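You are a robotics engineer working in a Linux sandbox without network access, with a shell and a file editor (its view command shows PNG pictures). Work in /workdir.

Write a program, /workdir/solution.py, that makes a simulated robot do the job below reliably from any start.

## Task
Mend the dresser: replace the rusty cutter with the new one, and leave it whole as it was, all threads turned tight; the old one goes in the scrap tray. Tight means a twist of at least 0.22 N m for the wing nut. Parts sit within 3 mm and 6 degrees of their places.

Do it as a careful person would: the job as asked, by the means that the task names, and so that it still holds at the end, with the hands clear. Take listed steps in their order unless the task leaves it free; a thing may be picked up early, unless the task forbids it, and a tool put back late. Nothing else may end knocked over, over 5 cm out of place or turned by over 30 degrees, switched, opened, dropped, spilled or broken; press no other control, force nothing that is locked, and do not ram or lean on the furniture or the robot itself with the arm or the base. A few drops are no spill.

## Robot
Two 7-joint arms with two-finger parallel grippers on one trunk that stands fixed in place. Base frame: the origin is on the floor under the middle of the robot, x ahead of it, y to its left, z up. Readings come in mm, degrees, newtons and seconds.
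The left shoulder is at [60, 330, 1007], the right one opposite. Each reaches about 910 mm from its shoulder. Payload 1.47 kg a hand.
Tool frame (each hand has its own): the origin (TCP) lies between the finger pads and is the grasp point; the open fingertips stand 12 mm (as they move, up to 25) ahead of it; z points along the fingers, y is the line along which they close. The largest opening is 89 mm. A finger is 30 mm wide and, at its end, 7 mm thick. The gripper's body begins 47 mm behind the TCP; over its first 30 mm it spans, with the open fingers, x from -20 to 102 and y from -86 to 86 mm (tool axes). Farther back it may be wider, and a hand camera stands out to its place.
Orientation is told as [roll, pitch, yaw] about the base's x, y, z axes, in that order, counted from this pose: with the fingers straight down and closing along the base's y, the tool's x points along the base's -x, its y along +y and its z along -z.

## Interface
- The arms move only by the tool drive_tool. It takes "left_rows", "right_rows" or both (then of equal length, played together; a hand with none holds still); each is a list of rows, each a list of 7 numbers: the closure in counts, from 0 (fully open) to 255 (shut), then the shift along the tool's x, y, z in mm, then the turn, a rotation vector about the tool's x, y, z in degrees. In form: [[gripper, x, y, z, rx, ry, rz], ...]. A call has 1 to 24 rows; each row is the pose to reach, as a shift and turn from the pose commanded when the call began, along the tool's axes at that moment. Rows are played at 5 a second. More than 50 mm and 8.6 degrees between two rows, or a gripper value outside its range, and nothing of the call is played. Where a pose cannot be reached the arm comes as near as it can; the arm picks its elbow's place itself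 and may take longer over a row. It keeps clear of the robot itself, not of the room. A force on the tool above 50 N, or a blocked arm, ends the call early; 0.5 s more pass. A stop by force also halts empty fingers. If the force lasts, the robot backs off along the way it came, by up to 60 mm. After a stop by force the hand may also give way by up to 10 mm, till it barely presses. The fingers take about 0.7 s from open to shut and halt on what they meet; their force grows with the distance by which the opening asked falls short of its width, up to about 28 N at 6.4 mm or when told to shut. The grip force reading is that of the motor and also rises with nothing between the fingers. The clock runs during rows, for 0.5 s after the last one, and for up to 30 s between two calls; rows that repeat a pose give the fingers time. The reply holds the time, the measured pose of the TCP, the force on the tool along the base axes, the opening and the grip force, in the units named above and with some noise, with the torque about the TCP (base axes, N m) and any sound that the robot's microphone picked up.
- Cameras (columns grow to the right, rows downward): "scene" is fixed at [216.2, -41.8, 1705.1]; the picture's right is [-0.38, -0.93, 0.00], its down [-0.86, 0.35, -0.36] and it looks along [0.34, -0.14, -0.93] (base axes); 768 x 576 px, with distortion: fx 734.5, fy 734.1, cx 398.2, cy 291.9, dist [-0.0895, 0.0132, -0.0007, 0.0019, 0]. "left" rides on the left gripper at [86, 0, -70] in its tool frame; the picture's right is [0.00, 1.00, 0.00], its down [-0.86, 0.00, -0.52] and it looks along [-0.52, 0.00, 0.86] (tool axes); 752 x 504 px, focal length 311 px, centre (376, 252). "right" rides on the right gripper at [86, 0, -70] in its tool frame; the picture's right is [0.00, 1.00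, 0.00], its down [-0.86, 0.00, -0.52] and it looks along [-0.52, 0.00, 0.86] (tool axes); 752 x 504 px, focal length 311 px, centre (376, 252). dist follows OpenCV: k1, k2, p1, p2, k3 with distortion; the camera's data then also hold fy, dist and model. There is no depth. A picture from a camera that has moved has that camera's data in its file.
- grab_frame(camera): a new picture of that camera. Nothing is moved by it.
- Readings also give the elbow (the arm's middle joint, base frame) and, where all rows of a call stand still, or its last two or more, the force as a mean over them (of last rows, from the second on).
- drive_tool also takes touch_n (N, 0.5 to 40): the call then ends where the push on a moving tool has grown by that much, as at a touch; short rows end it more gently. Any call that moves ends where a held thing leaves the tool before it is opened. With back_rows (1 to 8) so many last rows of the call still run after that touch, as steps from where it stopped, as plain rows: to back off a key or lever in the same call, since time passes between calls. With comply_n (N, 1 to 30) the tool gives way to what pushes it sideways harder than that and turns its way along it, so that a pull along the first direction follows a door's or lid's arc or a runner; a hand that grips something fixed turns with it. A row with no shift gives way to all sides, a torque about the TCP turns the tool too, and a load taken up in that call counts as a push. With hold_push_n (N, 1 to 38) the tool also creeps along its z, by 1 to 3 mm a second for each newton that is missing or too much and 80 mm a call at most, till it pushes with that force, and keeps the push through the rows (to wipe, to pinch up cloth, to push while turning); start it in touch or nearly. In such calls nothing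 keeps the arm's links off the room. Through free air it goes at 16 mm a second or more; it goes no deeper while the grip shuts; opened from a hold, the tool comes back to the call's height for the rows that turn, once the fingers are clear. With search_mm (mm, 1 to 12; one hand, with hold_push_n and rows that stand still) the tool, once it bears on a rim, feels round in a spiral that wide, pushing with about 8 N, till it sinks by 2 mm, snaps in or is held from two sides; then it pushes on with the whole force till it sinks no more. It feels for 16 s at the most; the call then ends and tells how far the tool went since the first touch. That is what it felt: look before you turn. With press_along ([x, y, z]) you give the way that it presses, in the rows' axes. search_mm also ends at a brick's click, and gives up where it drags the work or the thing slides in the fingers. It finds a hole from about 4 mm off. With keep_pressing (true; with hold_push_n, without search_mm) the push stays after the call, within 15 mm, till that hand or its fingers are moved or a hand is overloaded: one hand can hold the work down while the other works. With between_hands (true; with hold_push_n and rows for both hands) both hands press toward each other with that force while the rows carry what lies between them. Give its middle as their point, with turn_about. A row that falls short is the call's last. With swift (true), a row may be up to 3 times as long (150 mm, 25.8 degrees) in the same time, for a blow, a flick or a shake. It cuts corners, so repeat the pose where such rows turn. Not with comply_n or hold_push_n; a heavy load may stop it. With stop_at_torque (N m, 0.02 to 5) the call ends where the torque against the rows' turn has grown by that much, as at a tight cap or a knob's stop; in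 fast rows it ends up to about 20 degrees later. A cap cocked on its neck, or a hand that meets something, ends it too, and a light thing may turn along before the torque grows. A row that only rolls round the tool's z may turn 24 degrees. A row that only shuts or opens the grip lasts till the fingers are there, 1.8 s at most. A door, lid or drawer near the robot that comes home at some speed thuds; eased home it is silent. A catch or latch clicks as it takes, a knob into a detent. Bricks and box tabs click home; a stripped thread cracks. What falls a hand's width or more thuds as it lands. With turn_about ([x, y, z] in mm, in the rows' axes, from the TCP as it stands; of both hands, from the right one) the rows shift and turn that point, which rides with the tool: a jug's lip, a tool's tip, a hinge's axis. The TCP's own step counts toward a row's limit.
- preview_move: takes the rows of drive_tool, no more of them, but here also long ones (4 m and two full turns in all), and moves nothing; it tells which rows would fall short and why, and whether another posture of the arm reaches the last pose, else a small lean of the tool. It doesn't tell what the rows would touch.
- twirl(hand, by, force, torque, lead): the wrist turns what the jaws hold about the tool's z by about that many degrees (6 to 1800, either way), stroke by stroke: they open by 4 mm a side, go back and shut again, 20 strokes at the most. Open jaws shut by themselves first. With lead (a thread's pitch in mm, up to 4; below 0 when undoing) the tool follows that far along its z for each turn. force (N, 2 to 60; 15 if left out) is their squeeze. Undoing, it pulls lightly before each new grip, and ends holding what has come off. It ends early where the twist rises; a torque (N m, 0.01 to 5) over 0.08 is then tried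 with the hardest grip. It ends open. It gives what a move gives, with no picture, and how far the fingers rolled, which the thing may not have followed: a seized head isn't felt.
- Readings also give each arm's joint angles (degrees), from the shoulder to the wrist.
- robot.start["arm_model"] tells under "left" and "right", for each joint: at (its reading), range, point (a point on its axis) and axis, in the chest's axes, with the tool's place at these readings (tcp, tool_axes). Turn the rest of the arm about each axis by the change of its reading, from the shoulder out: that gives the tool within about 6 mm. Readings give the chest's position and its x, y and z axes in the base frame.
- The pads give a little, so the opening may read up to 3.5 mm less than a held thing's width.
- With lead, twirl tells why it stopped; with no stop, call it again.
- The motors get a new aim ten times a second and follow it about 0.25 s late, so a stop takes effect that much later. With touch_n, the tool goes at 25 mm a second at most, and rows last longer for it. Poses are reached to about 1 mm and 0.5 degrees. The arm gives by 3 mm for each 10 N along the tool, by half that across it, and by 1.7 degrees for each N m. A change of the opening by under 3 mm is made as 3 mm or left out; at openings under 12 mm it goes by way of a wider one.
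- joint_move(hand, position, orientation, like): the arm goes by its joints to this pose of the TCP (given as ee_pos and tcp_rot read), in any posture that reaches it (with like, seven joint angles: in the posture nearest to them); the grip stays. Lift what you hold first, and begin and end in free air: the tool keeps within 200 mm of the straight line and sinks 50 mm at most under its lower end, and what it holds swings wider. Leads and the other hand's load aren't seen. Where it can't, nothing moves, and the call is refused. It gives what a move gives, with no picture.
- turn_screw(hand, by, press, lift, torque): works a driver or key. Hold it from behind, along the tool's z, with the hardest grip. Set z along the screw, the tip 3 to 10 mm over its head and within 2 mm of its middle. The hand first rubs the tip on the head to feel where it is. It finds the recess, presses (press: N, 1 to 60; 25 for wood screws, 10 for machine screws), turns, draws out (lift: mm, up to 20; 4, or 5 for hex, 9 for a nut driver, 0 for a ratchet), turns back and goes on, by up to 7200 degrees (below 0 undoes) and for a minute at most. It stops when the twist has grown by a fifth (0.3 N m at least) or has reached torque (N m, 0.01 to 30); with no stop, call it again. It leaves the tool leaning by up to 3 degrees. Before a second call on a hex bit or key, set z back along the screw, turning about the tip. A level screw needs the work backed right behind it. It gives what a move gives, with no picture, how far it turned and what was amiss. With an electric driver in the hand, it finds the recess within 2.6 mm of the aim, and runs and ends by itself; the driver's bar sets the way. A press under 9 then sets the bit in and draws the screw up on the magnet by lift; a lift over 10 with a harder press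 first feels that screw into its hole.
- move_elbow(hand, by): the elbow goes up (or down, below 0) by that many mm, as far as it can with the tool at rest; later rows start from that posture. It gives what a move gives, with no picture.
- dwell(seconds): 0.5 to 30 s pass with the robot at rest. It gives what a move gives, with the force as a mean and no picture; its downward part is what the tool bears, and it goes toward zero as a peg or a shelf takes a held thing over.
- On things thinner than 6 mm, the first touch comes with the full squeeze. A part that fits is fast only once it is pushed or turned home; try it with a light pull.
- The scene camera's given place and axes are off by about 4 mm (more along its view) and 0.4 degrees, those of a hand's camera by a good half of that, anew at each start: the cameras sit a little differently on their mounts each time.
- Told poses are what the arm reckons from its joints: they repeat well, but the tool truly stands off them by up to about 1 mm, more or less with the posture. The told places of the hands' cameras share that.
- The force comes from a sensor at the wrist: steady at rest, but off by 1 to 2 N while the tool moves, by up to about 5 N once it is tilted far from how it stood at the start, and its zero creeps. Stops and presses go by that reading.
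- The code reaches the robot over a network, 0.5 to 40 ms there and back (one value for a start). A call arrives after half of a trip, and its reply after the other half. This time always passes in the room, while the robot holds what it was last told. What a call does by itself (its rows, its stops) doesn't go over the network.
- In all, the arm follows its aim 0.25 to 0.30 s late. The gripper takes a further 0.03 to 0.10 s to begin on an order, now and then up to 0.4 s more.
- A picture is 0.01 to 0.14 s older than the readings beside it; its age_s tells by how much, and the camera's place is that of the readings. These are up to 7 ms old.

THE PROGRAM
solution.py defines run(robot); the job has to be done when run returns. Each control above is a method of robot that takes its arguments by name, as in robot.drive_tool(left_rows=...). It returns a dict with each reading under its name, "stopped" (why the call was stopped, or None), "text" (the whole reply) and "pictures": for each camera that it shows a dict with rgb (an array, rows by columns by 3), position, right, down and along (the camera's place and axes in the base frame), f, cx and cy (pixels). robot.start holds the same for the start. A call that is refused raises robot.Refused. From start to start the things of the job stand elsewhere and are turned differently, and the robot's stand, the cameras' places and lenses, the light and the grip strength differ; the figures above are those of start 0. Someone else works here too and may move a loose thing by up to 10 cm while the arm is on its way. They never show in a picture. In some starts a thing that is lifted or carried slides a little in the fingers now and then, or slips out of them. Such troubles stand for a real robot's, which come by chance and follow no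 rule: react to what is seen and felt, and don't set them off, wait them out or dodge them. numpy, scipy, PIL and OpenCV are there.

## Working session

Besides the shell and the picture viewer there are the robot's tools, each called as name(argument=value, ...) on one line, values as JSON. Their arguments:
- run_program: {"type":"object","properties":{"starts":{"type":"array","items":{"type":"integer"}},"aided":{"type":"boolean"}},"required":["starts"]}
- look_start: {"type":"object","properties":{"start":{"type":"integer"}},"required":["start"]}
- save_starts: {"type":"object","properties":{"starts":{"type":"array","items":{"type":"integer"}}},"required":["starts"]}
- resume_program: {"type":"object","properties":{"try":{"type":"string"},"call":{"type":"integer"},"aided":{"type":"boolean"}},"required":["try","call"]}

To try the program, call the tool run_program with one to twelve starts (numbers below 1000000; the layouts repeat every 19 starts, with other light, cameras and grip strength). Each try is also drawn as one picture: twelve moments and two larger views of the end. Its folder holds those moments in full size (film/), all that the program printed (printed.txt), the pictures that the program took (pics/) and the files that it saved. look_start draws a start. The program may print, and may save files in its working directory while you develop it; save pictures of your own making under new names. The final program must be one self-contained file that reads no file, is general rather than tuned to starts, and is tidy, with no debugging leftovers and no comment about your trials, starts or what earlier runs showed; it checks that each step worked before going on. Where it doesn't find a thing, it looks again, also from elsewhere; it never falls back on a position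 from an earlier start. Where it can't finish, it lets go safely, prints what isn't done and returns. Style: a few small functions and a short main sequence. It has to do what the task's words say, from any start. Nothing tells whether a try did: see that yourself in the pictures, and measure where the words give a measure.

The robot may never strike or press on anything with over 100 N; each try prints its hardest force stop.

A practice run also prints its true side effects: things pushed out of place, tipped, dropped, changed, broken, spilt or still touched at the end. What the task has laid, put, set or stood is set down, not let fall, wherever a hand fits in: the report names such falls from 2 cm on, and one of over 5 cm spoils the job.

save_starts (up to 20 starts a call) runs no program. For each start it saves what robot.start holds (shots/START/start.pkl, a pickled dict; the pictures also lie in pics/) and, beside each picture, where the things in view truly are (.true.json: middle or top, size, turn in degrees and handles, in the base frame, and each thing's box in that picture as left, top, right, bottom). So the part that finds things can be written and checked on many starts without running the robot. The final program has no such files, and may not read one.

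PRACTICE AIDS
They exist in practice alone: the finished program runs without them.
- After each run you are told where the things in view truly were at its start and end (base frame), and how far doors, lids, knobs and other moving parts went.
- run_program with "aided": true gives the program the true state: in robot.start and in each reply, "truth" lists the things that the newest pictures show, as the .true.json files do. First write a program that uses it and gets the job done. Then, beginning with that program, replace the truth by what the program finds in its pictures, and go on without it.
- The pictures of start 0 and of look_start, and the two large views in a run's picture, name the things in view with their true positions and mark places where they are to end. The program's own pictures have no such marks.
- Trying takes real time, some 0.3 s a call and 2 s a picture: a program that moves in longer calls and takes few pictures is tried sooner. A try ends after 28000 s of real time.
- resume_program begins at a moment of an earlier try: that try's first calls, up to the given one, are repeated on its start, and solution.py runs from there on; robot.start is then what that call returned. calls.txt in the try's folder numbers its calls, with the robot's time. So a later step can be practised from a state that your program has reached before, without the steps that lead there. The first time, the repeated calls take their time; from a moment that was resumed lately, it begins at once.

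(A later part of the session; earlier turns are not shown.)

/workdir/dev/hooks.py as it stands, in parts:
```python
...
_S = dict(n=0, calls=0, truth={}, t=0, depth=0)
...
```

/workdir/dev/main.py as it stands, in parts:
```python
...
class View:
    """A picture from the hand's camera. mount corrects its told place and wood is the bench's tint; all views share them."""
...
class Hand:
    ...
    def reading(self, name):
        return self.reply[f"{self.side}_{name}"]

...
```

```bash
cd /workdir/dev; ls; wc -l main.py hooks.py; sed -n 1,430p main.py
```

```text
base.py
base2.py
cal.pkl
cal2.pkl
cols.py
ds.py
e1.py
e2.py
e3.py
e4.py
e5.py
e6.py
e7.py
e8.py
hooks.py
kin.py
main.py
ortho.py
show.py
t1.py
t10.py
t11.py
t12.py
t2.py
t3.py
t4.py
t5.py
t6.py
t7.py
t8.py
t9.py
vis.py
vis2.py
  859 main.py
   62 hooks.py
  921 total
"""Mend the dresser: swap its rusty cutter for the new one. Lengths are in mm, angles in degrees.

The right hand does the work. Things are found by laying models of their edges on its camera's pictures.
"""
from dataclasses import dataclass

import cv2
import numpy as np
from numpy.linalg import inv, norm
from scipy import ndimage
from scipy.optimize import least_squares
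from scipy.spatial import ConvexHull
from scipy.spatial.transform import Rotation


class Setback(Exception):
    """A step did not work and may be tried again."""


# ---------------------------------------------------------------- poses and shapes

def frame(at=(0, 0, 0), yaw=0., pitch=0., roll=0.):
    pose = np.eye(4)
    pose[:3, :3] = Rotation.from_euler("xyz", [roll, pitch, yaw], degrees=True).as_matrix()
    pose[:3, 3] = at
    return pose


def motion(six):
    """The pose that a shift and a rotation vector lead to."""
    pose = frame(six[:3])
    pose[:3, :3] = Rotation.from_rotvec(six[3:], degrees=True).as_matrix()
    return pose


def between(start, end):
    """The shift and rotation vector from one pose to another, in the first one's axes."""
    change = inv(start) @ end
    return np.r_[change[:3, 3], Rotation.from_matrix(change[:3, :3]).as_rotvec(degrees=True)]


def put(pose, points):
    return np.asarray(points) @ pose[:3, :3].T + pose[:3, 3]


def yaw_of(pose):
    return np.degrees(np.arctan2(-pose[0, 1], pose[1, 1]))


def wrap(angle):
    return (angle + 180) % 360 - 180


def raised(pose, by):
    return frame((0, 0, by)) @ pose


def grid(reach, gap):
    steps = np.arange(-(reach // gap), reach // gap + 1) * gap
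    return np.array([(x, y, 0) for x in steps for y in steps])


class Shape:
    """Convex bodies, given by their corners. Only the drawn ones have edges to look for."""

    def __init__(self, drawn, plain=(), gap=1.5):
        self.bodies = [np.array(body, float) for body in (*drawn, *plain)]
        hulls = [ConvexHull(body) for body in self.bodies]
        faces = [np.unique(hull.equations.round(6), axis=0) for hull in hulls]
        self.faces, self.firsts = np.vstack(faces), np.cumsum([0] + [len(f) for f in faces[:-1]])
        self.middle = self.bodies[0].mean(0)
        self.inner = np.vstack([.7 * body + .3 * body.mean(0) for body in self.bodies[:3] if np.ptp(body[:, 2]) > 1])
        self.edges = np.array([edge for hull in hulls[:len(drawn)] for edge in self.along(hull, gap)])

    @staticmethod
    def along(hull, gap):
        """Points along the hull's edges, each with its direction and the normals of the faces that meet there."""
        for (face, corner), other in np.ndenumerate(hull.neighbors):
            sides = hull.equations[[face, other], :3]
            if face < other and sides[0] @ sides[1] < .9999:
                a, b = hull.points[np.delete(hull.simplices[face], corner)]
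                count = round(norm(b - a) / gap)
                yield from ([a + (b - a) * (n + .5) / count, (b - a) / norm(b - a), *sides] for n in range(count))

    def hides(self, eye, points):
        slope = (points - eye) @ self.faces[:, :3].T + 1e-9
        cut = -(self.faces @ np.r_[eye, 1] + .15) / slope
        enters = np.maximum.reduceat(np.where(slope < 0, cut, 0), self.firsts, 1)
        leaves = np.minimum.reduceat(np.where(slope > 0, cut, 1), self.firsts, 1)
        return (enters < leaves.clip(max=1)).any(1)

    def distance(self, points):
        return np.maximum.reduceat(points @ self.faces[:, :3].T + self.faces[:, 3], self.firsts, 1).min(1)


def prism(outline, low, high):
    return [(x, y, z) for x, y, *_ in outline for z in (low, high)]


def circle(radius, x=0., y=0., count=20):
    return [(x + radius * np.cos(a), y + radius * np.sin(a)) for a in np.arange(count) * 2 * np.pi / count]


def oblong(back, front, half, corner=0.):
    return [p for x in (back + corner, front - corner) for y in (corner - half, half - corner)
            for p in (circle(corner, x, y) if corner else [(x, y)])]


def ring(radius, z, x=0.):
    return prism(circle(radius, x, count=12), z - .02, z + .02)


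def tip_reach(opening):
    return np.interp(opening, [0, 22, 44, 67, 89], [24.5, 25.3, 23.8, 19.7, 12.3])


def gripper(opening):
    """Fingers, links and camera in the tool frame."""
    tip, half = tip_reach(opening), opening / 2
    links = [[(half, tip), (half + 8, tip), (half, tip - 42), (half + 15, tip - 22), (half + 18, tip - 42)],
             [(half + 2, tip - 40), (half + 22, tip - 30), (15, -60), (86, -50)]]
    return [[(x, side * y, z) for y, z in link for x in (-16, 16)] for link in links for side in (-1, 1)]


@dataclass(eq=False)
class Part:
    name: str
    shape: Shape
    colour: str
    size: float         # across the patch of colour that it shows
    turns: range        # the yaws at which it looks different
    sure: float         # the least score of a true match
    seat: tuple = None  # its place in the dresser's frame
    grips: tuple = ()   # (hand's yaw to it, width, height of the fingertips, whether it can be mounted so)
    walls: Shape = None


DOWN = frame(pitch=180)
CAMERA_BOX = prism(oblong(20, 102, 25), -77, -47)
WINGS = [[(side * r, y, z) for r, z in ((8, 2), (21, 12), (21, 20), (14, 21), (8, 10)) for y in (-2.2, 2.2)]
         for side in (-1, 1)]
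TEETH = [prism(put(frame(yaw=22.5 * n), [(13, -2.4, 0), (13, 2.4, 0), (19.4, 0, 0)]), 17, 19.2) for n in range(16)]
CUTTER = Shape([prism(circle(13.6), 0, 20), ring(4.7, 20), *TEETH], [prism(circle(17), 1, 16.5)], gap=2)
ROUND_GRIPS = [(yaw, 38, 3.5, True) for yaw in range(0, 360, 15)]

NUT = Part("wing nut", Shape([prism(circle(8.5), 0, 10), *WINGS, ring(4.6, 10)]), "gold", 24, range(0, 180, 15), .3,
           (0, 0, 0), [(0, 17, 2, True), (180, 17, 2, True), (90, 42, 6, False), (270, 42, 6, False)])
PLATE = Part("side plate", Shape([prism(oblong(-34, 34, 15), 0, 8), ring(4.6, 8, 18), ring(3.6, 8, -22.5)]), "red", 50,
             range(0, 360, 10), .45, (-18, 0, -8),
             [(0, 30, 1.5, True), (180, 30, 1.5, True), (90, 68, 1.5, False), (270, 68, 1.5, False)])
OLD = Part("rusty cutter", CUTTER, "rust", 36, range(0, 22, 7), .17, (0, 0, -28), ROUND_GRIPS)
NEW = Part("new cutter", CUTTER, "grey", 36, range(0, 22, 7), .17, (0, 0, -28), ROUND_GRIPS)
TRAY = Part("scrap tray", Shape([prism(oblong(-55, 55, 50, 10), 0, 28), prism(oblong(-52.5, 52.5, 47.5, 8), 27.98, 28.02)], gap=3),
            "grey", 100, range(0, 180, 6), .47,
            walls=Shape([], [put(frame(yaw=yaw), prism(oblong(far - 3, far, 105 - far), 0, 28))
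                             for yaw, far in ((0, 55), (90, 50), (180, 55), (270, 50))]))

# The dresser's frame lies on the stud's axis, on top of the side plate; its x points away from the handle.
STAND, STUD_TOP, THREAD_TOP, PITCH, TRAY_FLOOR = 72, 15, 7.5, 1.25, 4
POSTS = [prism(oblong(-52, -29, 15), -28, -8), prism(circle(4, count=12), -28, STUD_TOP), prism(circle(3, -40.5, count=10), -8, 3)]
HANDLE = [prism(oblong(-52, 16, 15, 8), -36, -28), prism(oblong(-200, -52, 13), -36, -12), prism(oblong(-195, 25, 24), -STAND, -36)]
BODY = Shape(POSTS, HANDLE)
WHOLE = Shape([put(frame(part.seat), body) for part in (PLATE, NUT) for body in part.shape.bodies] + POSTS,
              HANDLE + [prism(circle(17), -28, -8)])


# ---------------------------------------------------------------- seeing

def sample(image, pixels):
    pixels = np.asarray(pixels, np.float32)
    values = cv2.remap(image, pixels.reshape(-1, pixels.shape[-2], 2), None, cv2.INTER_LINEAR)
    return values.reshape(pixels.shape[:-1] + image.shape[2:])


def ramp(value, zero, one):
    return np.clip((value - zero) / (one - zero), 0, 1).astype(np.float32)


def doubled(normals):
    """Directions at twice their angle, so that an edge's two sides count alike."""
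    return np.c_[normals[:, 0] ** 2 - normals[:, 1] ** 2, 2 * normals[:, 0] * normals[:, 1]]


class View:
    """A picture from the hand's camera. mount corrects its told place and wood is the bench's tint; all views share them."""

    def __init__(self, picture, tool, opening, mount, wood):
        self.tool, self.mount, self.wood = tool, mount, wood
        self.fingers = (Shape([], gripper(opening)), tool)
        self.told = np.eye(4)
        self.told[:3] = np.array([picture[key] for key in ("right", "down", "along", "position")]).T
        self.lens = np.array([[picture["f"], 0, picture["cx"] - .5],
                              [0, picture.get("fy", picture["f"]), picture["cy"] - .5], [0, 0, 1]])
        rgb = np.asarray(picture["rgb"], np.float32)
        if np.any(picture.get("dist")):
            rgb = cv2.undistort(rgb, self.lens, np.array(picture["dist"], float))
        rgb = cv2.GaussianBlur(rgb, (0, 0), .6)
        self.light, self.tint = rgb.mean(2), np.log((rgb[..., [0, 2]] + 4) / (rgb[..., [1]] + 4))
        layers = np.dstack([np.log(self.light + 15), cv2.GaussianBlur(self.tint, (0, 0), .6)])
        dx, dy = (cv2.Scharr(layers, -1, *order) / 32 for order in ((1, 0), (0, 1)))
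        self.edges = np.dstack([(dx * dx - dy * dy).sum(2), (2 * dx * dy).sum(2)])
        self.lines = self.edges / ((dx * dx + dy * dy).sum(2, keepdims=True) + .04 ** 2)
        self.masks = {}

    @property
    def camera(self):
        return self.told @ motion(self.mount)

    def pixels(self, points):
        rays = put(inv(self.camera), points) @ self.lens.T
        return rays[..., :2] / rays[..., 2:].clip(min=1)

    def on_level(self, pixel, z):
        camera = self.camera
        ray = camera[:3, :3] @ inv(self.lens) @ np.r_[pixel, 1]
        return camera[:3, 3] + ray * (z - camera[2, 3]) / min(ray[2], -1e-3)

    def colour(self, name):
        """How much each pixel looks like that colour, from 0 to 1."""
        key = name, *self.wood
        if key not in self.masks:
            red, blue = np.moveaxis(self.tint - self.wood, 2, 0)
            warm = red + .6 * blue
            limits = {"red": [(red, .3, .5), (blue, -.45, -.3)],
                      "gold": [(blue, -.25, -.45), (red, .6, .45)],
                      "rust": [(warm, .06, .16), (red, .75, .55), (blue, -.45, -.3)],
                      "grey": [(blue - red, .08, .22)],
                      "wood": [(blue - red, .2, .14), (warm, .12, .08), (blue, -.4, -.3)]}[name]
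            self.masks[key] = np.prod([ramp(*limit) for limit in limits + [(self.light, 8, 20)]], 0)
        return self.masks[key]

    def shows(self, points, others):
        """Which points lie in the picture and behind neither the fingers nor the other (shape, pose) pairs."""
        pixels, eye = self.pixels(points), self.camera[:3, 3]
        shown = np.all((pixels > 4) & (pixels < np.array(self.light.shape[::-1]) - 8), 1)
        for shape, pose in [self.fingers, *others]:
            shown[shown] = ~shape.hides(put(inv(pose), eye), put(inv(pose), points[shown]))
        return shown

    def outline(self, shape, pose, others):
        """Points on a thing's visible edges, with their pixels and their normals in the picture."""
        front = (shape.edges[:, 2:] * (put(inv(pose), self.camera[:3, 3]) - shape.edges[:, :1])).sum(2) > 0
        sharp = (shape.edges[:, 2] * shape.edges[:, 3]).sum(1) < .5
        edges = shape.edges[(front[:, 0] != front[:, 1]) | (front[:, 0] & sharp)]
        edges = edges[self.shows(put(pose, edges[:, 0]), [(shape, pose), *others])]
        points = put(pose, edges[:, 0])
        pixels = self.pixels(points)
        along = self.pixels(put(pose, edges[:, 0] + .1 * edges[:, 1])) - pixels
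        return points, pixels, along[:, ::-1] * [1, -1] / (norm(along, axis=1, keepdims=True) + 1e-9)

    def uncovered(self, others=()):
        """The mask of pixels in which neither the fingers nor the other things stand."""
        mask = np.ones(self.light.shape, np.uint8)
        for shape, pose in [self.fingers, *others]:
            for body in shape.bodies:
                cv2.fillConvexPoly(mask, cv2.convexHull(self.pixels(put(pose, body)).clip(-9e3, 9e3).astype(np.int32)), 0)
        return cv2.erode(mask, np.ones((7, 7), np.uint8))


def blobs(mask, size):
    """The pixels at which the mask has patches of about that size, the clearest first."""
    blob = cv2.GaussianBlur(mask, (0, 0), size / 3) - cv2.GaussianBlur(mask, (0, 0), size / 1.5)
    rows, columns = np.nonzero((blob >= ndimage.maximum_filter(blob, int(size))) & (blob > .02))
    return np.c_[columns, rows][np.argsort(-blob[rows, columns])]


def scan(view, shape, pose, others=(), colour=None, shifts=np.zeros((1, 3))):
    """The score and pose of the shift at which a thing's edges and colour match the view best."""
    points, pixels, normals = view.outline(shape, pose, others)
    if len(points) < 30:
        return -1., pose
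    some, middle = np.linspace(0, len(points) - 1, 150).astype(int), points.mean(0)
    moves = (view.pixels(middle + shifts) - view.pixels(middle))[:, None]
    score = (sample(view.lines, pixels[some] + moves) * doubled(normals[some])).sum(2).mean(1)
    inner = put(pose, shape.inner)
    inner = inner[view.shows(inner, others)]
    if colour:
        score += .5 * (sample(view.colour(colour), view.pixels(inner) + moves).mean(1) if len(inner) else 0) - .5
    return score.max(), frame(shifts[score.argmax()]) @ pose


def fit(view, shape, pose, others, give, axes=np.eye(4)):
    """Shift and turn a thing till its edges lie on the view's; give is its leeway along and about the axes."""
    pivot = axes.copy()
    pivot[:3, 3] = put(pose, shape.middle)
    firmness, change, now = (np.array(give) + 1e-6) ** -2., np.zeros(6), pose
    for width in np.r_[np.geomspace(2.5, .9, 8), .9, .9]:
        points, pixels, normals = view.outline(shape, now, others)
        if len(points) < 30:
            break
        offsets = np.linspace(-2.5, 2.5, 21) * width
        edge = sample(view.edges, pixels[:, None] + offsets[:, None] * normals[:, None]) * doubled(normals)[:, None]
        pull = edge.sum(2).clip(min=0) ** 1.5 * np.exp(-(offsets / width) ** 2) + 1e-12
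        miss, strength = pull @ offsets / pull.sum(1), pull.max(1) ** (2 / 3)
        weight = strength / (strength + .05 ** 2) / (width ** 2 + 4 * miss ** 2)
        slope = np.stack([((view.pixels(points + d / 10) - pixels) * normals).sum(1) * 10 for d in np.eye(3)], 1)
        rows = np.hstack([slope @ axes[:3, :3], np.radians(np.cross(points - pivot[:3, 3], slope)) @ axes[:3, :3]])
        change += np.linalg.solve(rows.T * weight @ rows + np.diag(firmness), rows.T @ (weight * miss) - firmness * change)
        now = pivot @ motion(change) @ inv(pivot) @ pose
    return now


def match(view, part, guesses, shifts, others, give=(5, 5, 0, 0, 0, 10), axes=np.eye(4)):
    """The score and pose of the part's best match near any of the guessed poses."""
    rough = sorted((scan(view, part.shape, pose, others, part.colour, shifts) for pose in guesses), key=lambda m: -m[0])
    fine = [fit(view, part.shape, pose, others, give, axes) for _, pose in rough[:3]]
    return max((scan(view, part.shape, pose, others, part.colour) for pose in fine), key=lambda m: m[0])


def guess_dresser(views):
    """The score and pose at which a gold nut sits on the end of a long red body in all views."""
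    body = [(x, y, 0) for x in (-48, -32, -26, 12) for y in (-10, 10)] + [(x, y, -13) for x in range(-195, -55, 10) for y in (-7, 7)]
    beside = [(x, y, -13) for x in range(-190, 10, 25) for y in (-36, 36)] + [(-220, 0, -13), (40, 0, 0)]
    nut = [(0, -6.5, 10), (0, 6.5, 10), (16, 0, 18), (-16, 0, 18)]
    turns, found = np.arange(0, 360, 3), [(0, None)]
    tests = [(np.array([put(frame(yaw=turn), points) for turn in turns]), colour, weight)
             for points, colour, weight in ((body, "red", 1), (beside, "red", -1), (nut, "gold", .4))]
    for view in views:
        for pixel in blobs(view.colour("gold"), 30)[:10]:
            places = np.array([view.on_level(pixel, view.tool[2, 3] - depth) - [0, 0, 9] for depth in range(60, 450, 6)])
            score = sum(weight * sample(other.colour(colour), other.pixels(places[:, None, None] + points)).mean(2)
                        for other in views for points, colour, weight in tests) / len(views)
            place, turn = np.unravel_index(score.argmax(), score.shape)
            found.append((score.max(), frame(places[place], turns[turn])))
    return max(found, key=lambda m: m[0])


def calibrate(views, pose, height_give):
    """The dresser's pose that suits the views, with those that show it; sets the camera's mount to suit them too."""
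    marks, mount = np.vstack([WHOLE.bodies[0], [(-20, 0, 20), (20, 0, 20)]]), views[0].mount
    places = [fit(view, WHOLE, scan(view, WHOLE, pose, shifts=grid(24, 1))[1], (), [9, 9, 9, 1, 1, 5]) for view in views]
    seen = {view: view.pixels(put(place, marks)) for view, place in zip(views, places) if scan(view, WHOLE, place)[0] > .45}

    def misses(x):
        mount[:] = x[4:]
        return np.concatenate([(view.pixels(put(frame(x[:3], x[3]), marks)) - pixels).ravel() for view, pixels in seen.items()]
                              + [x[4:] / [2.5, 2.5, 3, .25, .25, .25], [(x[2] - pose[2, 3]) / height_give]])

    best = least_squares(misses, np.r_[pose[:3, 3], yaw_of(pose), np.zeros(6)], loss="soft_l1", f_scale=2).x
    mount[:] = best[4:]
    return frame(best[:3], best[3]), list(seen)


class Chart:
    """The bench round a point: how far each place is from anything that is not bare wood, and from anything bulky."""
    CELL, SPAN = 3, 110

    def __init__(self, views, centre):
        self.centre = centre
        cells = centre + self.CELL * grid(self.SPAN, 1).reshape(2 * self.SPAN + 1, -1, 3)
        near = norm(cells - centre, axis=2) < 150
        views[0].wood[:] = np.median(np.vstack([sample(view.tint, view.pixels(cells))[near] for view in views]), 0)
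        wood = np.max([sample(view.colour("wood") * view.uncovered(), view.pixels(cells)) for view in views], 0)
        patches, _ = ndimage.label(ndimage.binary_opening(ndimage.median_filter(wood, 5) > .5, iterations=2))
        bare = patches == np.bincount(patches[near & (patches > 0)], minlength=1).argmax()
        bulky = ndimage.grey_opening(~bare, size=(45, 45), mode="constant")
        self.bare, self.open = (self.CELL * (ndimage.distance_transform_edt(free) - ndimage.distance_transform_edt(~free))
                                for free in (bare, ~bulky))

    def room(self, layer, points):
        cells = (np.atleast_2d(points) - self.centre)[:, :2] / self.CELL + self.SPAN
        return ndimage.map_coordinates(layer, cells.T, order=1, cval=-99)


# ---------------------------------------------------------------- moving

def posture(tool):
    """Joint angles near which the right arm reaches that pose with its elbow up and inward."""
    x, y = tool[:2, 3] - (60, -330)
    far, bearing = np.hypot(x, y) - 500, np.degrees(np.arctan2(y, x))
    return [bearing - 112 - .27 * far, -45 - .05 * far, 99 + .22 * far, 103 - .245 * far, 40., 71.,
            wrap(155 + bearing + .05 * far - yaw_of(tool))]


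def reachable(tool):
    return abs(posture(tool)[6]) < 158 and 230 < norm(tool[:2, 3] - (60, -330)) < 705


class Hand:
    """One arm. aim is the pose that it was last told; part is what it holds."""

    def __init__(self, robot, side):
        self.robot, self.side, self.reply = robot, side, robot.start
        self.aim, self.closure, self.part = self.tool, 0, None
        self.mount, self.wood = np.zeros(6), np.float32([.15, -.2])

    def reading(self, name):
        return self.reply[f"{self.side}_{name}"]

    @property
    def tool(self):
        return frame(self.reading("ee_pos"), *self.reading("tcp_rot")[::-1]) @ DOWN

    def look(self):
        self.reply = self.robot.grab_frame(camera=self.side)
        return View(self.reply["pictures"][self.side], self.tool, self.reading("opening"), self.mount, self.wood)

    def check(self, may_stop=False):
        """Whether the last call was stopped; an unlooked-for stop or a lost part is a setback."""
        stopped = self.reply["stopped"]
        if self.part and (self.reading("opening") < 5 or "left the tool" in (stopped or "")):
            raise Setback(f"the {self.part.name} slipped from the fingers")
        if stopped and not may_stop:
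            raise Setback(stopped)
        return bool(stopped)

    def drive(self, move, steps, rests=0, **how):
        """Shift and turn along the tool's axes; tells whether a touch or a twist ended the move early."""
        move = np.array(move, float)
        rows = [[self.closure, *map(float, move * min(n / steps, 1))] for n in range(1, steps + rests + 1)]
        self.reply = self.robot.drive_tool(**{f"{self.side}_rows": rows}, **how)
        if "hold_push_n" in how:
            self.aim = self.tool
        else:
            share = between(self.aim, self.tool) @ move / (move @ move + 1e-9) if self.reply["stopped"] else 1
            self.aim = self.aim @ motion(share * move)
        return self.check(may_stop=bool(how))

    def line(self, goal, pace, **how):
        """Go straight to the goal, by pace mm a row; tells whether a touch ended the move early."""
        while True:
            move = between(self.aim, goal)
            steps = int(max(norm(move[:3]) / pace, norm(move[3:]) / 6)) + 1
            stopped = self.drive(move * min(24 / steps, 1), min(steps, 24), **how)
            if stopped or steps <= 24:
                return stopped

    def roll(self, by, rise=0., pace=22, **how):
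        return self.drive([0, 0, -rise, 0, 0, -by], int(np.ceil(abs(by) / pace)), **how)
```

```bash
cd /workdir/dev; sed -n 430,900p main.py; cat hooks.py
```

```text
    def travel(self, goal):
        orientation = Rotation.from_matrix((goal @ DOWN)[:3, :3]).as_euler("xyz", degrees=True)
        self.reply = self.robot.joint_move(hand=self.side, position=goal[:3, 3].tolist(), orientation=orientation.tolist(),
                                           like=[float(angle) for angle in posture(goal)])
        self.aim = self.tool if self.reply["stopped"] else goal
        self.check()

    def jaws(self, opening):
        closure = float(np.clip(255 * (1 - opening / 88.8), 0, 255))
        if closure != self.closure:
            self.closure, self.part = closure, None
            self.drive(np.zeros(6), 1, rests=1)


# ---------------------------------------------------------------- the job

LOOKOUTS = [[(440, -230, 20), (520, -300, 90), (520, -60, 270)], [(400, -60, 20), (560, -130, 90), (500, 60, 290)],
            [(380, -350, 20), (560, -380, 100), (600, -200, 260)]]
LOOKOUT_HEIGHT, HOVER = 1090, 135
TIGHT = .36


class Job:
    def __init__(self, robot):
        self.robot, self.hand = robot, Hand(robot, "right")
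        self.dresser = self.level = self.chart = self.grasp = None
        self.at = {}

    def others(self, *but):
        """All that is known to stand about or to be held, as (shape, pose) pairs."""
        places = {**self.at, self.hand.part: self.hand.aim @ self.grasp} if self.hand.part else self.at
        return [(BODY, self.dresser)] + [(part.walls or part.shape, pose) for part, pose in places.items()
                                         if pose is not None and part not in but]

    def seat(self, part):
        return self.dresser @ frame(part.seat)

    def on_stud(self, part):
        pose = self.at[part]
        return pose is not None and norm(put(inv(self.dresser) @ pose, [-part.seat[0], 0, 0])[:2]) < 3

    def in_tray(self, point):
        return self.at[TRAY] is not None and np.all(abs(put(inv(self.at[TRAY]), point)[:2]) < (50, 45))

    # ---- finding

    def survey(self):
        """Find the dresser from high up, then feel the bench's height and measure both from close by."""
        hand = self.hand
        Hand(self.robot, "left").line(frame((330, 380, LOOKOUT_HEIGHT + 30)) @ DOWN, 35)
        hand.jaws(89)
        hand.line(frame(np.r_[400, -230, LOOKOUT_HEIGHT + 10] - hand.aim[:3, 3]) @ hand.aim, 35)
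        for lookouts in LOOKOUTS:
            views = []
            for x, y, yaw in lookouts:
                hand.travel(frame((x, y, LOOKOUT_HEIGHT), yaw) @ DOWN)
                views.append(hand.look())
            score, pose = guess_dresser(views)
            if score > .7:
                pose, seen = calibrate(views, pose, 50)
                if len(seen) >= 2:
                    break
        else:
            raise Setback("the dresser is not in sight")
        self.dresser, self.level = pose, pose[2, 3] - STAND
        self.chart = Chart(views, raised(pose, -STAND)[:3, 3])
        self.at = {TRAY: None, NEW: None}
        self.dresser = raised(pose, self.feel_bench() - self.level)
        self.level = self.dresser[2, 3] - STAND
        close = []
        for tool in self.across():
            self.go(tool, 58 + STAND)
            close.append(hand.look())
        self.dresser, seen = calibrate(views + close, self.dresser, .1)
        if not all(view in seen for view in close):
            raise Setback("the dresser's head is not clear from close by")
        self.chart = Chart(views, raised(self.dresser, -STAND)[:3, 3])
        self.at.update({part: self.seat(part) for part in (NUT, PLATE, OLD)})
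        for view in views[::-1]:
            self.observe(view, [part for part in (TRAY, NEW) if self.at[part] is None])
        for part in (TRAY, NEW):
            self.locate(part)

    def feel_bench(self):
        """The height at which the shut fingers touch the bare bench."""
        hand, spot = self.hand, frame(self.free_spot(), yaw_of(self.across()[0])) @ DOWN
        self.go(spot)
        hand.jaws(0)
        hand.line(raised(spot, 55), 15, touch_n=6)
        for _ in range(3):
            if hand.line(spot, 1.5, touch_n=3) and abs(hand.tool[2, 3] - tip_reach(0) - self.level) < 15:
                break
        else:
            raise Setback("the bench is not where it seems")
        level = hand.tool[2, 3] - tip_reach(0)
        self.rise()
        hand.jaws(89)
        return level

    def across(self):
        """The two tool poses at the stud whose fingers close across the dresser; screwing on turns from the first to the second."""
        return sorted((self.dresser @ frame(yaw=yaw) @ DOWN for yaw in (0, 180)), key=lambda tool: posture(tool)[6])

    def detect(self, view, part):
        """The score and pose of the part's best match anywhere in the view."""
        others, height = self.others(part), part.shape.middle[2]
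        size = .85 * part.size * view.lens[0, 0] / (view.camera[2, 3] - self.level)
        spots = [view.on_level(pixel, self.level + height) - [0, 0, height]
                 for pixel in blobs(view.colour(part.colour) * view.uncovered(others), size)]
        spots = [spot + [0, 0, TRAY_FLOOR * self.in_tray(spot)] for spot in spots if self.chart.room(self.chart.open, spot) > 5]
        shifts = grid(.3 * part.size, max(1, part.size / 40))
        found = [match(view, part, [frame(spot, yaw) for yaw in part.turns], shifts, others) for spot in spots[:4]]
        return max([(0, None)] + [m for m in found if self.shown(view, part, m[1])], key=lambda m: m[0])

    def shown(self, view, part, pose):
        return view.shows(put(pose, part.shape.inner), self.others(part)).mean() > .55

    def observe(self, view=None, parts=None):
        """Bring the places of the parts (all loose ones, if none are named) up to date; gives those that were seen."""
        view, seen = view or self.hand.look(), []
        for part in [p for p in self.at if p is TRAY or not self.on_stud(p)] if parts is None else parts:
            pose, score = self.at[part], 0
            if part is self.hand.part:
                continue
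            if pose is not None:
                if not self.shown(view, part, pose):
                    continue
                score, pose = match(view, part, [pose @ frame(yaw=yaw) for yaw in (-7.5, 0, 7.5)], grid(5, 1), self.others(part))
            if score < part.sure:
                self.at[part] = None
                score, pose = self.detect(view, part)
            if score >= part.sure:
                self.at[part] = pose
                seen.append(part)
        return seen

    def locate(self, part):
        """The part's pose; if that is not known, look for it from several sides."""
        first, second = self.across()
        for x, y, side in [(-50, -50, first), (-50, 50, first), (50, -60, second), (-100, 0, second), (-150, -50, first), (50, 60, second)]:
            if self.at[part] is not None:
                break
            tool = frame((-abs(y) if y < 0 else 0, x, 0)) @ side
            self.go(tool, 250)
            self.hand.jaws(89)
            self.observe()
        if self.at[part] is None:
            raise Setback(f"the {part.name} is not in sight")
        return self.at[part]

    # ---- planning

    def free_spot(self):
        """A place on the bare bench beside the dresser, well away from everything, on the robot's side if possible."""
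        spots = put(self.dresser @ frame((-60, 0, -STAND)), grid(160, 10))
        room = np.min([shape.distance(put(inv(pose), spots + [0, 0, 5])) for shape, pose in self.others(self.hand.part)], 0)
        room = np.minimum(room, self.chart.room(self.chart.bare, spots)).clip(max=75)
        return spots[np.argmax(room - .08 * norm(spots - self.dresser[:3, 3], axis=1) - .05 * norm(spots[:, :2], axis=1))]

    def merit(self, tool, opening, part):
        """How well the hand fits in at that pose: below 0 where it would meet something."""
        if not reachable(tool):
            return -99
        points = put(tool, Shape([*gripper(opening), CAMERA_BOX], gap=8).edges[:, 0])
        hard = min(shape.distance(put(inv(pose), points)).min() for shape, pose in self.others(part))
        soft = (self.chart.room(self.chart.open, points) + .25 * (points[:, 2] - self.level)).min()
        return min(hard, soft, 10) - 1 + min(soft, 30) / 30 - abs(posture(tool)[6] - posture(self.hand.aim)[6]) / 300

    def choose_grip(self, part, pose):
        """The tool pose, the opening to come down with, the width between the pads and whether it suits mounting."""
        options = []
        for yaw, width, tips, direct in part.grips:
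            yaw += yaw_of(pose if part.shape is not CUTTER else self.dresser)
            tool = frame(pose[:3, 3] + [0, 0, tips + tip_reach(width)], yaw) @ DOWN
            for margin in (8, 3):
                merit = self.merit(tool, width + 2 * margin, part)
                options.append((merit + (merit > 0) * (10 * direct + margin / 2), (tool, width + 2 * margin, width, direct)))
        return max(options, key=lambda option: option[0])[1]

    # ---- handling

    def rise(self, pace=20):
        height = self.level + HOVER - self.hand.aim[2, 3]
        if height > 6:
            self.hand.line(raised(self.hand.aim, height), pace)

    def go(self, tool, height=HOVER):
        """Travel to that height over a pose, turning the hand at the end that has more room."""
        hand, goal = self.hand, raised(tool, self.level + height - tool[2, 3])
        self.rise()
        here, there = self.chart.room(self.chart.open, [hand.aim[:3, 3], goal[:3, 3]])
        if min(here, there) < 70:
            tight, roomy = (hand.aim, goal) if here < there else (goal, hand.aim)
            hand.travel(frame(roomy[:3, 3] - tight[:3, 3]) @ tight)
        if norm(between(hand.aim, goal)) > .5:
            hand.travel(goal)

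    def lower(self, goal):
        """Bring the hand down through free air; a touch that lasts is a setback."""
        for _ in range(3):
            rest = self.hand.reading("wrist_force")
            if not self.hand.line(goal, 5, touch_n=6):
                return
            if norm(np.subtract(self.hand.reading("wrist_force"), rest)) > 2:
                break
        raise Setback("something is in the hand's way")

    def grip(self, part, width):
        hand = self.hand
        hand.jaws(0)
        if not -4 < hand.reading("opening") - width < 2:
            hand.jaws(width + 16)
            raise Setback(f"the fingers did not close on the {part.name}")
        hand.part, self.grasp, self.at[part] = part, inv(hand.tool) @ self.at[part], None

    def take(self, part):
        """Pick a part up from where it is; tells whether the grip suits mounting."""
        hand = self.hand
        for _ in range(5):
            tool, opening, width, direct = self.choose_grip(part, self.locate(part))
            if self.on_stud(part) or norm(between(raised(tool, hand.aim[2, 3] - tool[2, 3]), hand.aim)) < 12 and part in self.observe():
                break
            self.go(tool)
        else:
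            raise Setback(f"the {part.name} does not stay in sight")
        tool, opening, width, direct = self.choose_grip(part, self.at[part])
        self.go(tool)
        hand.jaws(opening)
        self.lower(tool)
        if not self.on_stud(part):
            before = self.at[part]
            if part not in self.observe(parts=[part]) or norm((self.at[part] - before)[:3, 3]) > 3:
                raise Setback(f"the {part.name} is no longer between the fingers")
        self.grip(part, width)
        self.rise(6)
        return direct

    def set_down(self, spot):
        """Set the held part down there, let go and see where it is."""
        hand, part = self.hand, self.hand.part
        opening = hand.reading("opening") + 12
        tools = [frame(spot, yaw) @ DOWN for yaw in np.arange(0, 360, 15) + yaw_of(self.dresser)]
        tools = [frame(spot - (tool @ self.grasp)[:3, 3]) @ tool for tool in tools]
        tool = max(tools, key=lambda t: self.merit(t, opening, part))
        self.go(tool)
        self.lower(raised(tool, 12))
        for _ in range(3):
            if hand.line(raised(tool, -6), 1.5, touch_n=3) and hand.aim[2, 3] - tool[2, 3] < 7:
                break
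        else:
            raise Setback(f"the {part.name} does not come to rest there")
        self.at[part] = tool @ self.grasp
        hand.jaws(opening)
        self.rise()
        self.observe()
        self.locate(part)

    def comes_free(self):
        """Whether the nut follows a light pull."""
        start = self.hand.tool[2, 3]
        self.hand.drive([0, 0, -3, 0, 0, 0], 2, rests=2)
        free = self.hand.tool[2, 3] - start > 1.5
        self.hand.drive([0, 0, 3, 0, 0, 0], 1)
        return free

    def at_nut(self, tool):
        """Bring the open fingers down on both sides of the nut on the stud."""
        self.go(tool)
        self.hand.jaws(54)
        self.lower(raised(tool, self.at[NUT][2, 3] - tool[2, 3] + 2.5 + tip_reach(17)))

    def unscrew(self):
        hand = self.hand
        self.at_nut(self.across()[1])
        for stroke in range(20):
            hand.jaws(0)
            if not 13 < hand.reading("opening") < 22:
                raise Setback("the fingers did not close on the wing nut")
            hand.roll(180, PITCH / 2)
            self.at[NUT] = raised(self.at[NUT], PITCH / 2)
            if self.at[NUT][2, 3] - self.dresser[2, 3] > THREAD_TOP - 2 and self.comes_free():
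                hand.part, self.grasp, self.at[NUT] = NUT, inv(hand.tool) @ self.at[NUT], None
                return self.rise(4)
            hand.jaws(54)
            hand.roll(-180)
        raise Setback("the wing nut does not come off")

    def lay_aside(self, part):
        if part is NUT and self.on_stud(NUT):
            self.unscrew()
        else:
            self.take(part)
        self.set_down(self.free_spot())

    def scrap(self):
        self.take(OLD)
        for _ in range(4):
            tray = self.locate(TRAY)
            self.go(frame(tray[:3, 3] - self.across()[0][:3, 3]) @ self.across()[0])
            if TRAY in self.observe(parts=[TRAY]) and norm((self.at[TRAY] - tray)[:3, 3]) < 15:
                break
        else:
            raise Setback("the scrap tray does not stay in sight")
        self.set_down(put(self.at[TRAY], [0, 0, TRAY_FLOOR]))
        if not self.in_tray(self.at[OLD][:3, 3]):
            raise Setback("the rusty cutter is not in the tray")

    def sight_held(self):
        """See how the part sits in the fingers."""
        part, view = self.hand.part, self.hand.look()
        pose, pads = view.tool @ self.grasp, view.tool @ frame((0, 0, 20))
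        guesses = [pads @ frame(pitch=pitch) @ inv(pads) @ pose @ frame(yaw=yaw)
                   for pitch in (-10, -5, 0, 5, 10) for yaw in ((0,) if part is PLATE else (-7.5, 0, 7.5))]
        score, pose = match(view, part, guesses, np.outer(range(-9, 10), view.tool[:3, 0]), (), (3, 1, 3, .5, 4, 6), view.tool)
        if score < part.sure:
            raise Setback(f"the {part.name} sits askew in the fingers")
        self.grasp = inv(view.tool) @ pose

    def over_stud(self, part, height):
        """The tool pose that holds the part upright over the stud, with its foot at that height in the dresser's frame."""
        spin = 0 if part is PLATE else yaw_of(self.across()[0]) - yaw_of(self.dresser @ inv(self.grasp))
        return self.dresser @ frame((*part.seat[:2], height), spin) @ inv(self.grasp)

    def thread_on(self, part, depth):
        """Lower the held part over the stud till its foot rests at that height in the dresser's frame."""
        hand = self.hand
        self.go(self.over_stud(part, 0))
        for turn in (0, 1.5, -1.5, 0):
            for _ in range(3):
                hand.line(self.over_stud(part, STUD_TOP + 8), 8)
                self.sight_held()
                if norm(between(hand.aim, self.over_stud(part, STUD_TOP + 8))[:3]) < 4:
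                    break
            twist = self.dresser @ frame(yaw=turn) @ inv(self.dresser)
            hand.line(twist @ self.over_stud(part, STUD_TOP + 4), 4)
            goal = twist @ self.over_stud(part, depth)
            hand.line(raised(goal, -4), 2, touch_n=6)
            if hand.tool[2, 3] - goal[2, 3] > 3:
                hand.drive(np.zeros(6), 4, hold_push_n=8, search_mm=4)
            if hand.tool[2, 3] - goal[2, 3] < 3:
                return
            hand.line(raised(hand.aim, STUD_TOP + 8 - depth + goal[2, 3] - hand.aim[2, 3]), 4)
        raise Setback(f"the {part.name} does not go onto the stud")

    def seated(self, part):
        """Whether a picture from above shows the part within 2 mm and 4 degrees of its place."""
        seat = self.seat(part)
        turns = (0,) if part is PLATE else part.turns
        score, pose = match(self.hand.look(), part, [seat @ frame(yaw=yaw) for yaw in turns], grid(2, 1), self.others(part), (3, 3, 3, 0, 0, 10))
        off = between(seat, pose)
        self.at[part] = pose if score >= part.sure else None
        return score >= part.sure and norm(off[:2]) < 2 and abs(off[2]) < 3 and (part is not PLATE or abs(off[5]) < 4)

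    def fetch(self, part):
        if not self.take(part):
            self.set_down(self.free_spot())
            self.fetch(part)

    def mount(self, part):
        self.fetch(part)
        self.thread_on(part, part.seat[2])
        self.hand.jaws(self.hand.reading("opening") + 14)
        self.rise(10)
        if not self.seated(part):
            raise Setback(f"the {part.name} does not sit in its place")

    def screw_on(self):
        hand = self.hand
        self.fetch(NUT)
        self.thread_on(NUT, THREAD_TOP)
        for _ in range(20):
            if hand.roll(-180, -PITCH / 2, pace=12, stop_at_torque=.15):
                break
            hand.jaws(54)
            hand.roll(180)
            hand.jaws(0)
        for _ in range(16):
            hand.roll(-4, pace=2, rests=4)
            if hand.reading("moment")[2] > TIGHT:
                break
        else:
            raise Setback("the wing nut does not get tight")
        hand.jaws(60)
        self.rise(10)
        if not self.seated(NUT):
            raise Setback("the wing nut is not down on the plate")

    def recover(self):
        """After a setback: set down what is held, and lift the empty hand clear."""
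        hand = self.hand
        if self.chart is None:
            return
        if hand.part and hand.reading("opening") < 5:
            hand.part = None
        if hand.part:
            self.rise(6)
            self.set_down(self.free_spot())
        hand.jaws(max(hand.reading("opening"), 30) + 10 if hand.closure == 255 else hand.reading("opening"))
        self.rise(10)


def persist(job, step):
    """Try a step, again after each setback; tells whether it worked."""
    for attempt in range(7):
        try:
            if attempt:
                job.recover()
            step()
            return True
        except (Setback, job.robot.Refused) as trouble:
            print("Setback:", trouble)
    return False


def run(robot):
    job = Job(robot)
    steps = [("find the dresser, the new cutter and the tray", job.survey),
             ("take the wing nut off", lambda: job.lay_aside(NUT)),
             ("take the side plate off", lambda: job.lay_aside(PLATE)),
             ("put the rusty cutter in the scrap tray", job.scrap),
             ("fit the new cutter", lambda: job.mount(NEW)),
             ("put the side plate back", lambda: job.mount(PLATE)),
             ("screw the wing nut on tight", job.screw_on)]
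    for index, (_, step) in enumerate(steps):
        if not persist(job, step):
            persist(job, job.recover)
            print("Not done:", "; ".join(name for name, _ in steps[index:]))
            return
    print("The dresser is mended.")


# ===== development hooks
import builtins, pickle, time, functools
np.set_printoptions(suppress=True, linewidth=200, precision=1)
_S = dict(n=0, calls=0, truth={}, t=0, depth=0)
def log(*a):
    with open('log.txt', 'a') as f: builtins.print('%6.1f #%d' % (_S['t'], _S['calls']), ' ' * _S['depth'], *a, file=f)
def print(*a):
    log('PRINT', *a); builtins.print('t=%.0f #%d' % (_S['t'], _S['calls']), *[str(x)[:110] for x in a])
def fmt(x):
    if isinstance(x, Part): return x.name
    if isinstance(x, np.ndarray) and x.shape == (4, 4): return '<%s y%.1f t%.1f>' % (x[:3, 3].round(1), yaw_of(x), np.degrees(np.arccos(min(1, abs(x[2, 2])))))
    if isinstance(x, (list, tuple)): return '(' + ', '.join(fmt(y) for y in x[:8]) + ')'
    if isinstance(x, (float, np.floating)): return '%.2f' % x
    if isinstance(x, (View, Job, Hand, Shape)): return '.'
    return str(x)
def trace(owner, name, enter=True, nargs=9):
    f = owner[name] if isinstance(owner, dict) else getattr(owner, name)
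    @functools.wraps(f)
    def g(*a, **k):
        if enter: log('>', name, *[fmt(x) for x in a[:nargs]])
        _S['depth'] += 1
        try: r = f(*a, **k)
        finally: _S['depth'] -= 1
        if r is not None or not enter: log('<', name, *([] if enter else [fmt(x) for x in a[:nargs]]), '=', fmt(r))
        return r
    if isinstance(owner, dict): owner[name] = g
    else: setattr(owner, name, g)
for n in 'survey feel_bench take set_down unscrew scrap thread_on screw_on recover mount stand_up'.split():
    if hasattr(Job, n): trace(Job, n)
for n in 'free_spot choose_grip comes_free seated detect'.split():
    if hasattr(Job, n): trace(Job, n, False, 3)
trace(globals(), 'match', False, 2); trace(globals(), 'guess_dresser', False, 0); trace(globals(), 'calibrate', False, 0)
_sh = Job.sight_held
def _sh2(self):
    _sh(self); log('grasp', between(DOWN, self.grasp), 'mount', self.hand.mount)
Job.sight_held = _sh2
class Spy:
    def __init__(s, r): s._r = r; s.start = r.start; s.Refused = r.Refused
    def __getattr__(s, name):
        def f(**k):
            r = getattr(s._r, name)(**k); _S['calls'] += 1; _S['t'] = r['time']
            snd = [l for l in r['text'].split('\n') if 'sound' in l or 'heard' in l]
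            if name == 'grab_frame':
                _S['n'] += 1; d = dict(r['pictures']['right']); d.update(p=np.array(r['right_ee_pos']), R=(frame((0, 0, 0), *r['right_tcp_rot'][::-1]) @ DOWN)[:3, :3], opening=r['right_opening'], truth=r.get('truth'))
                j = _S.get('job')
                if j is not None: d['state'] = dict(mount=j.hand.mount.copy(), wood=j.hand.wood.copy(), dresser=j.dresser, level=j.level, at={p.name: v for p, v in j.at.items()}, held=j.hand.part and j.hand.part.name, grasp=j.grasp)
                ok, jpg = cv2.imencode('.png', d.pop('rgb')); d['png'] = jpg
                pickle.dump(d, open('v%02d.pkl' % _S['n'], 'wb'))
                log('PIC', _S['n'], r['right_ee_pos'], r['right_tcp_rot'], ' '.join('%s%s/%s/%s' % (t['name'][:4], t['centre'], t.get('yaw'), t.get('tilt')) for t in r.get('truth') or [] if 'centre' in t and t['name'][:4] in ('wing', 'side', 'rust', 'new ', 'scra')))
            else:
                how = {a: b for a, b in k.items() if a in ('touch_n', 'stop_at_torque', 'search_mm', 'hold_push_n', 'comply_n')}
                log('.', name[:5], how or '', r['right_ee_pos'], r['right_tcp_rot'], 'F', r['right_wrist_force'], 'M', r['right_moment'][2], 'o', r['right_opening'], 'el', int(r['right_elbow'][1]), (r['stopped'] or '')[:150], *snd)
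            return r
        return f
_init = Job.__init__
def _init2(self, robot): _init(self, robot); _S['job'] = self
Job.__init__ = _init2
_run = run
def run(robot):
    t = time.process_time(); _run(Spy(robot)); log('cpu', time.process_time() - t)
```

```bash
cd /workdir/dev; python3 - <<'E'
s=open('main.py').read()
s=s.replace('''        self.reply = self.robot.grab_frame(camera=self.side)
        return View(self.reply["pictures"][self.side], self.tool, self.reading("opening"), self.mount, self.wood)''','''        picture = self.robot.grab_frame(camera=self.side)["pictures"][self.side]
        return View(picture, self.tool, self.reading("opening"), self.mount, self.wood)''')
open('main.py','w').write(s)
h=open('hooks.py').read()
h=h.replace('''r = getattr(s._r, name)(**k); _S['calls'] += 1; _S['t'] = r['time']
            snd = [l for l in r['text'].split('\\n') if 'sound' in l or 'heard' in l]
            if name == 'grab_frame':
''','''r = getattr(s._r, name)(**k); _S['calls'] += 1; r0 = r
            if name == 'grab_frame':
                r = {**_S.get('last', s.start), **r}
            else: _S['last'] = r
            _S['t'] = r['time']
            snd = [l for l in r['text'].split('\\n') if 'sound' in l or 'heard' in l]
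            if name == 'grab_frame':
''').replace("            return r\n        return f","            return r0\n        return f")
open('hooks.py','w').write(h)
E
cat main.py hooks.py > ../solution.py; grep -n "grab_frame" -A4 base2.py | head -30; ls ../runs | tail -3
```

```text
62:        r = s.robot.grab_frame(camera=cam or s.hand)
63-        pic = r['pictures'][cam or s.hand]
64-        d = dict(pic); d['p']=s.p; d['R']=s.R; d['opening']=s.r[s.hand+'_opening']; d['truth']=r.get('truth')
65-        if name: pickle.dump(d, open(f'{name}.pkl','wb'))
66-        return d
012_start8
012_start9
013_start5
```

run_program(starts=[5], aided=true)

```text
start 5: the program ran to its end; ended at 498 s after 263 calls; force stops 0; side effects: none; picture: runs/014_start5/film.png
truly, at the start (base frame, mm): new cutter middle [490.0, -354.0, 770.0], turned 25.0 degrees; side plate middle [560.0, -180.0, 828.0], turned -90.0 degrees; wing nut middle [560.0, -198.0, 842.0], turned -90.0 degrees; rusty cutter middle [560.0, -198.0, 814.0], turned -90.0 degrees; scrap tray top [444.0, -192.0, 764.0], turned -80.0 degrees; scrap tray middle [444.0, -192.0, 774.0], turned -80.0 degrees
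truly, at the end (base frame, mm): new cutter middle [560.0, -198.0, 814.0], turned 106.0 degrees; side plate middle [560.0, -180.0, 828.0], turned -90.0 degrees; wing nut middle [560.0, -198.0, 842.0], turned 49.0 degrees; rusty cutter middle [443.0, -193.0, 774.0], turned -165.0 degrees; scrap tray top [444.0, -192.0, 764.0], turned -80.0 degrees; scrap tray middle [444.0, -192.0, 774.0], turned -80.0 degrees; leaflet middle [750.0, -192.0, 893.0], turned -94.0 degrees; microfibre cloth middle [571.0, 229.0, 763.0], its own corners [[397.0, 390.0, 763.0], [412.0, 66.0, 764.0], [735.0, 75.0, 763.0], [720.0, 398.0, 765.0]], 100% lying open
t=247 #128 Setback: the new cutter does not sit in its place
t=270 #143 Setback: the new cutter does not sit in its place
t=294 #158 Setback: the new cutter does not sit in its place
t=498 #263 The dresser is mended.
```

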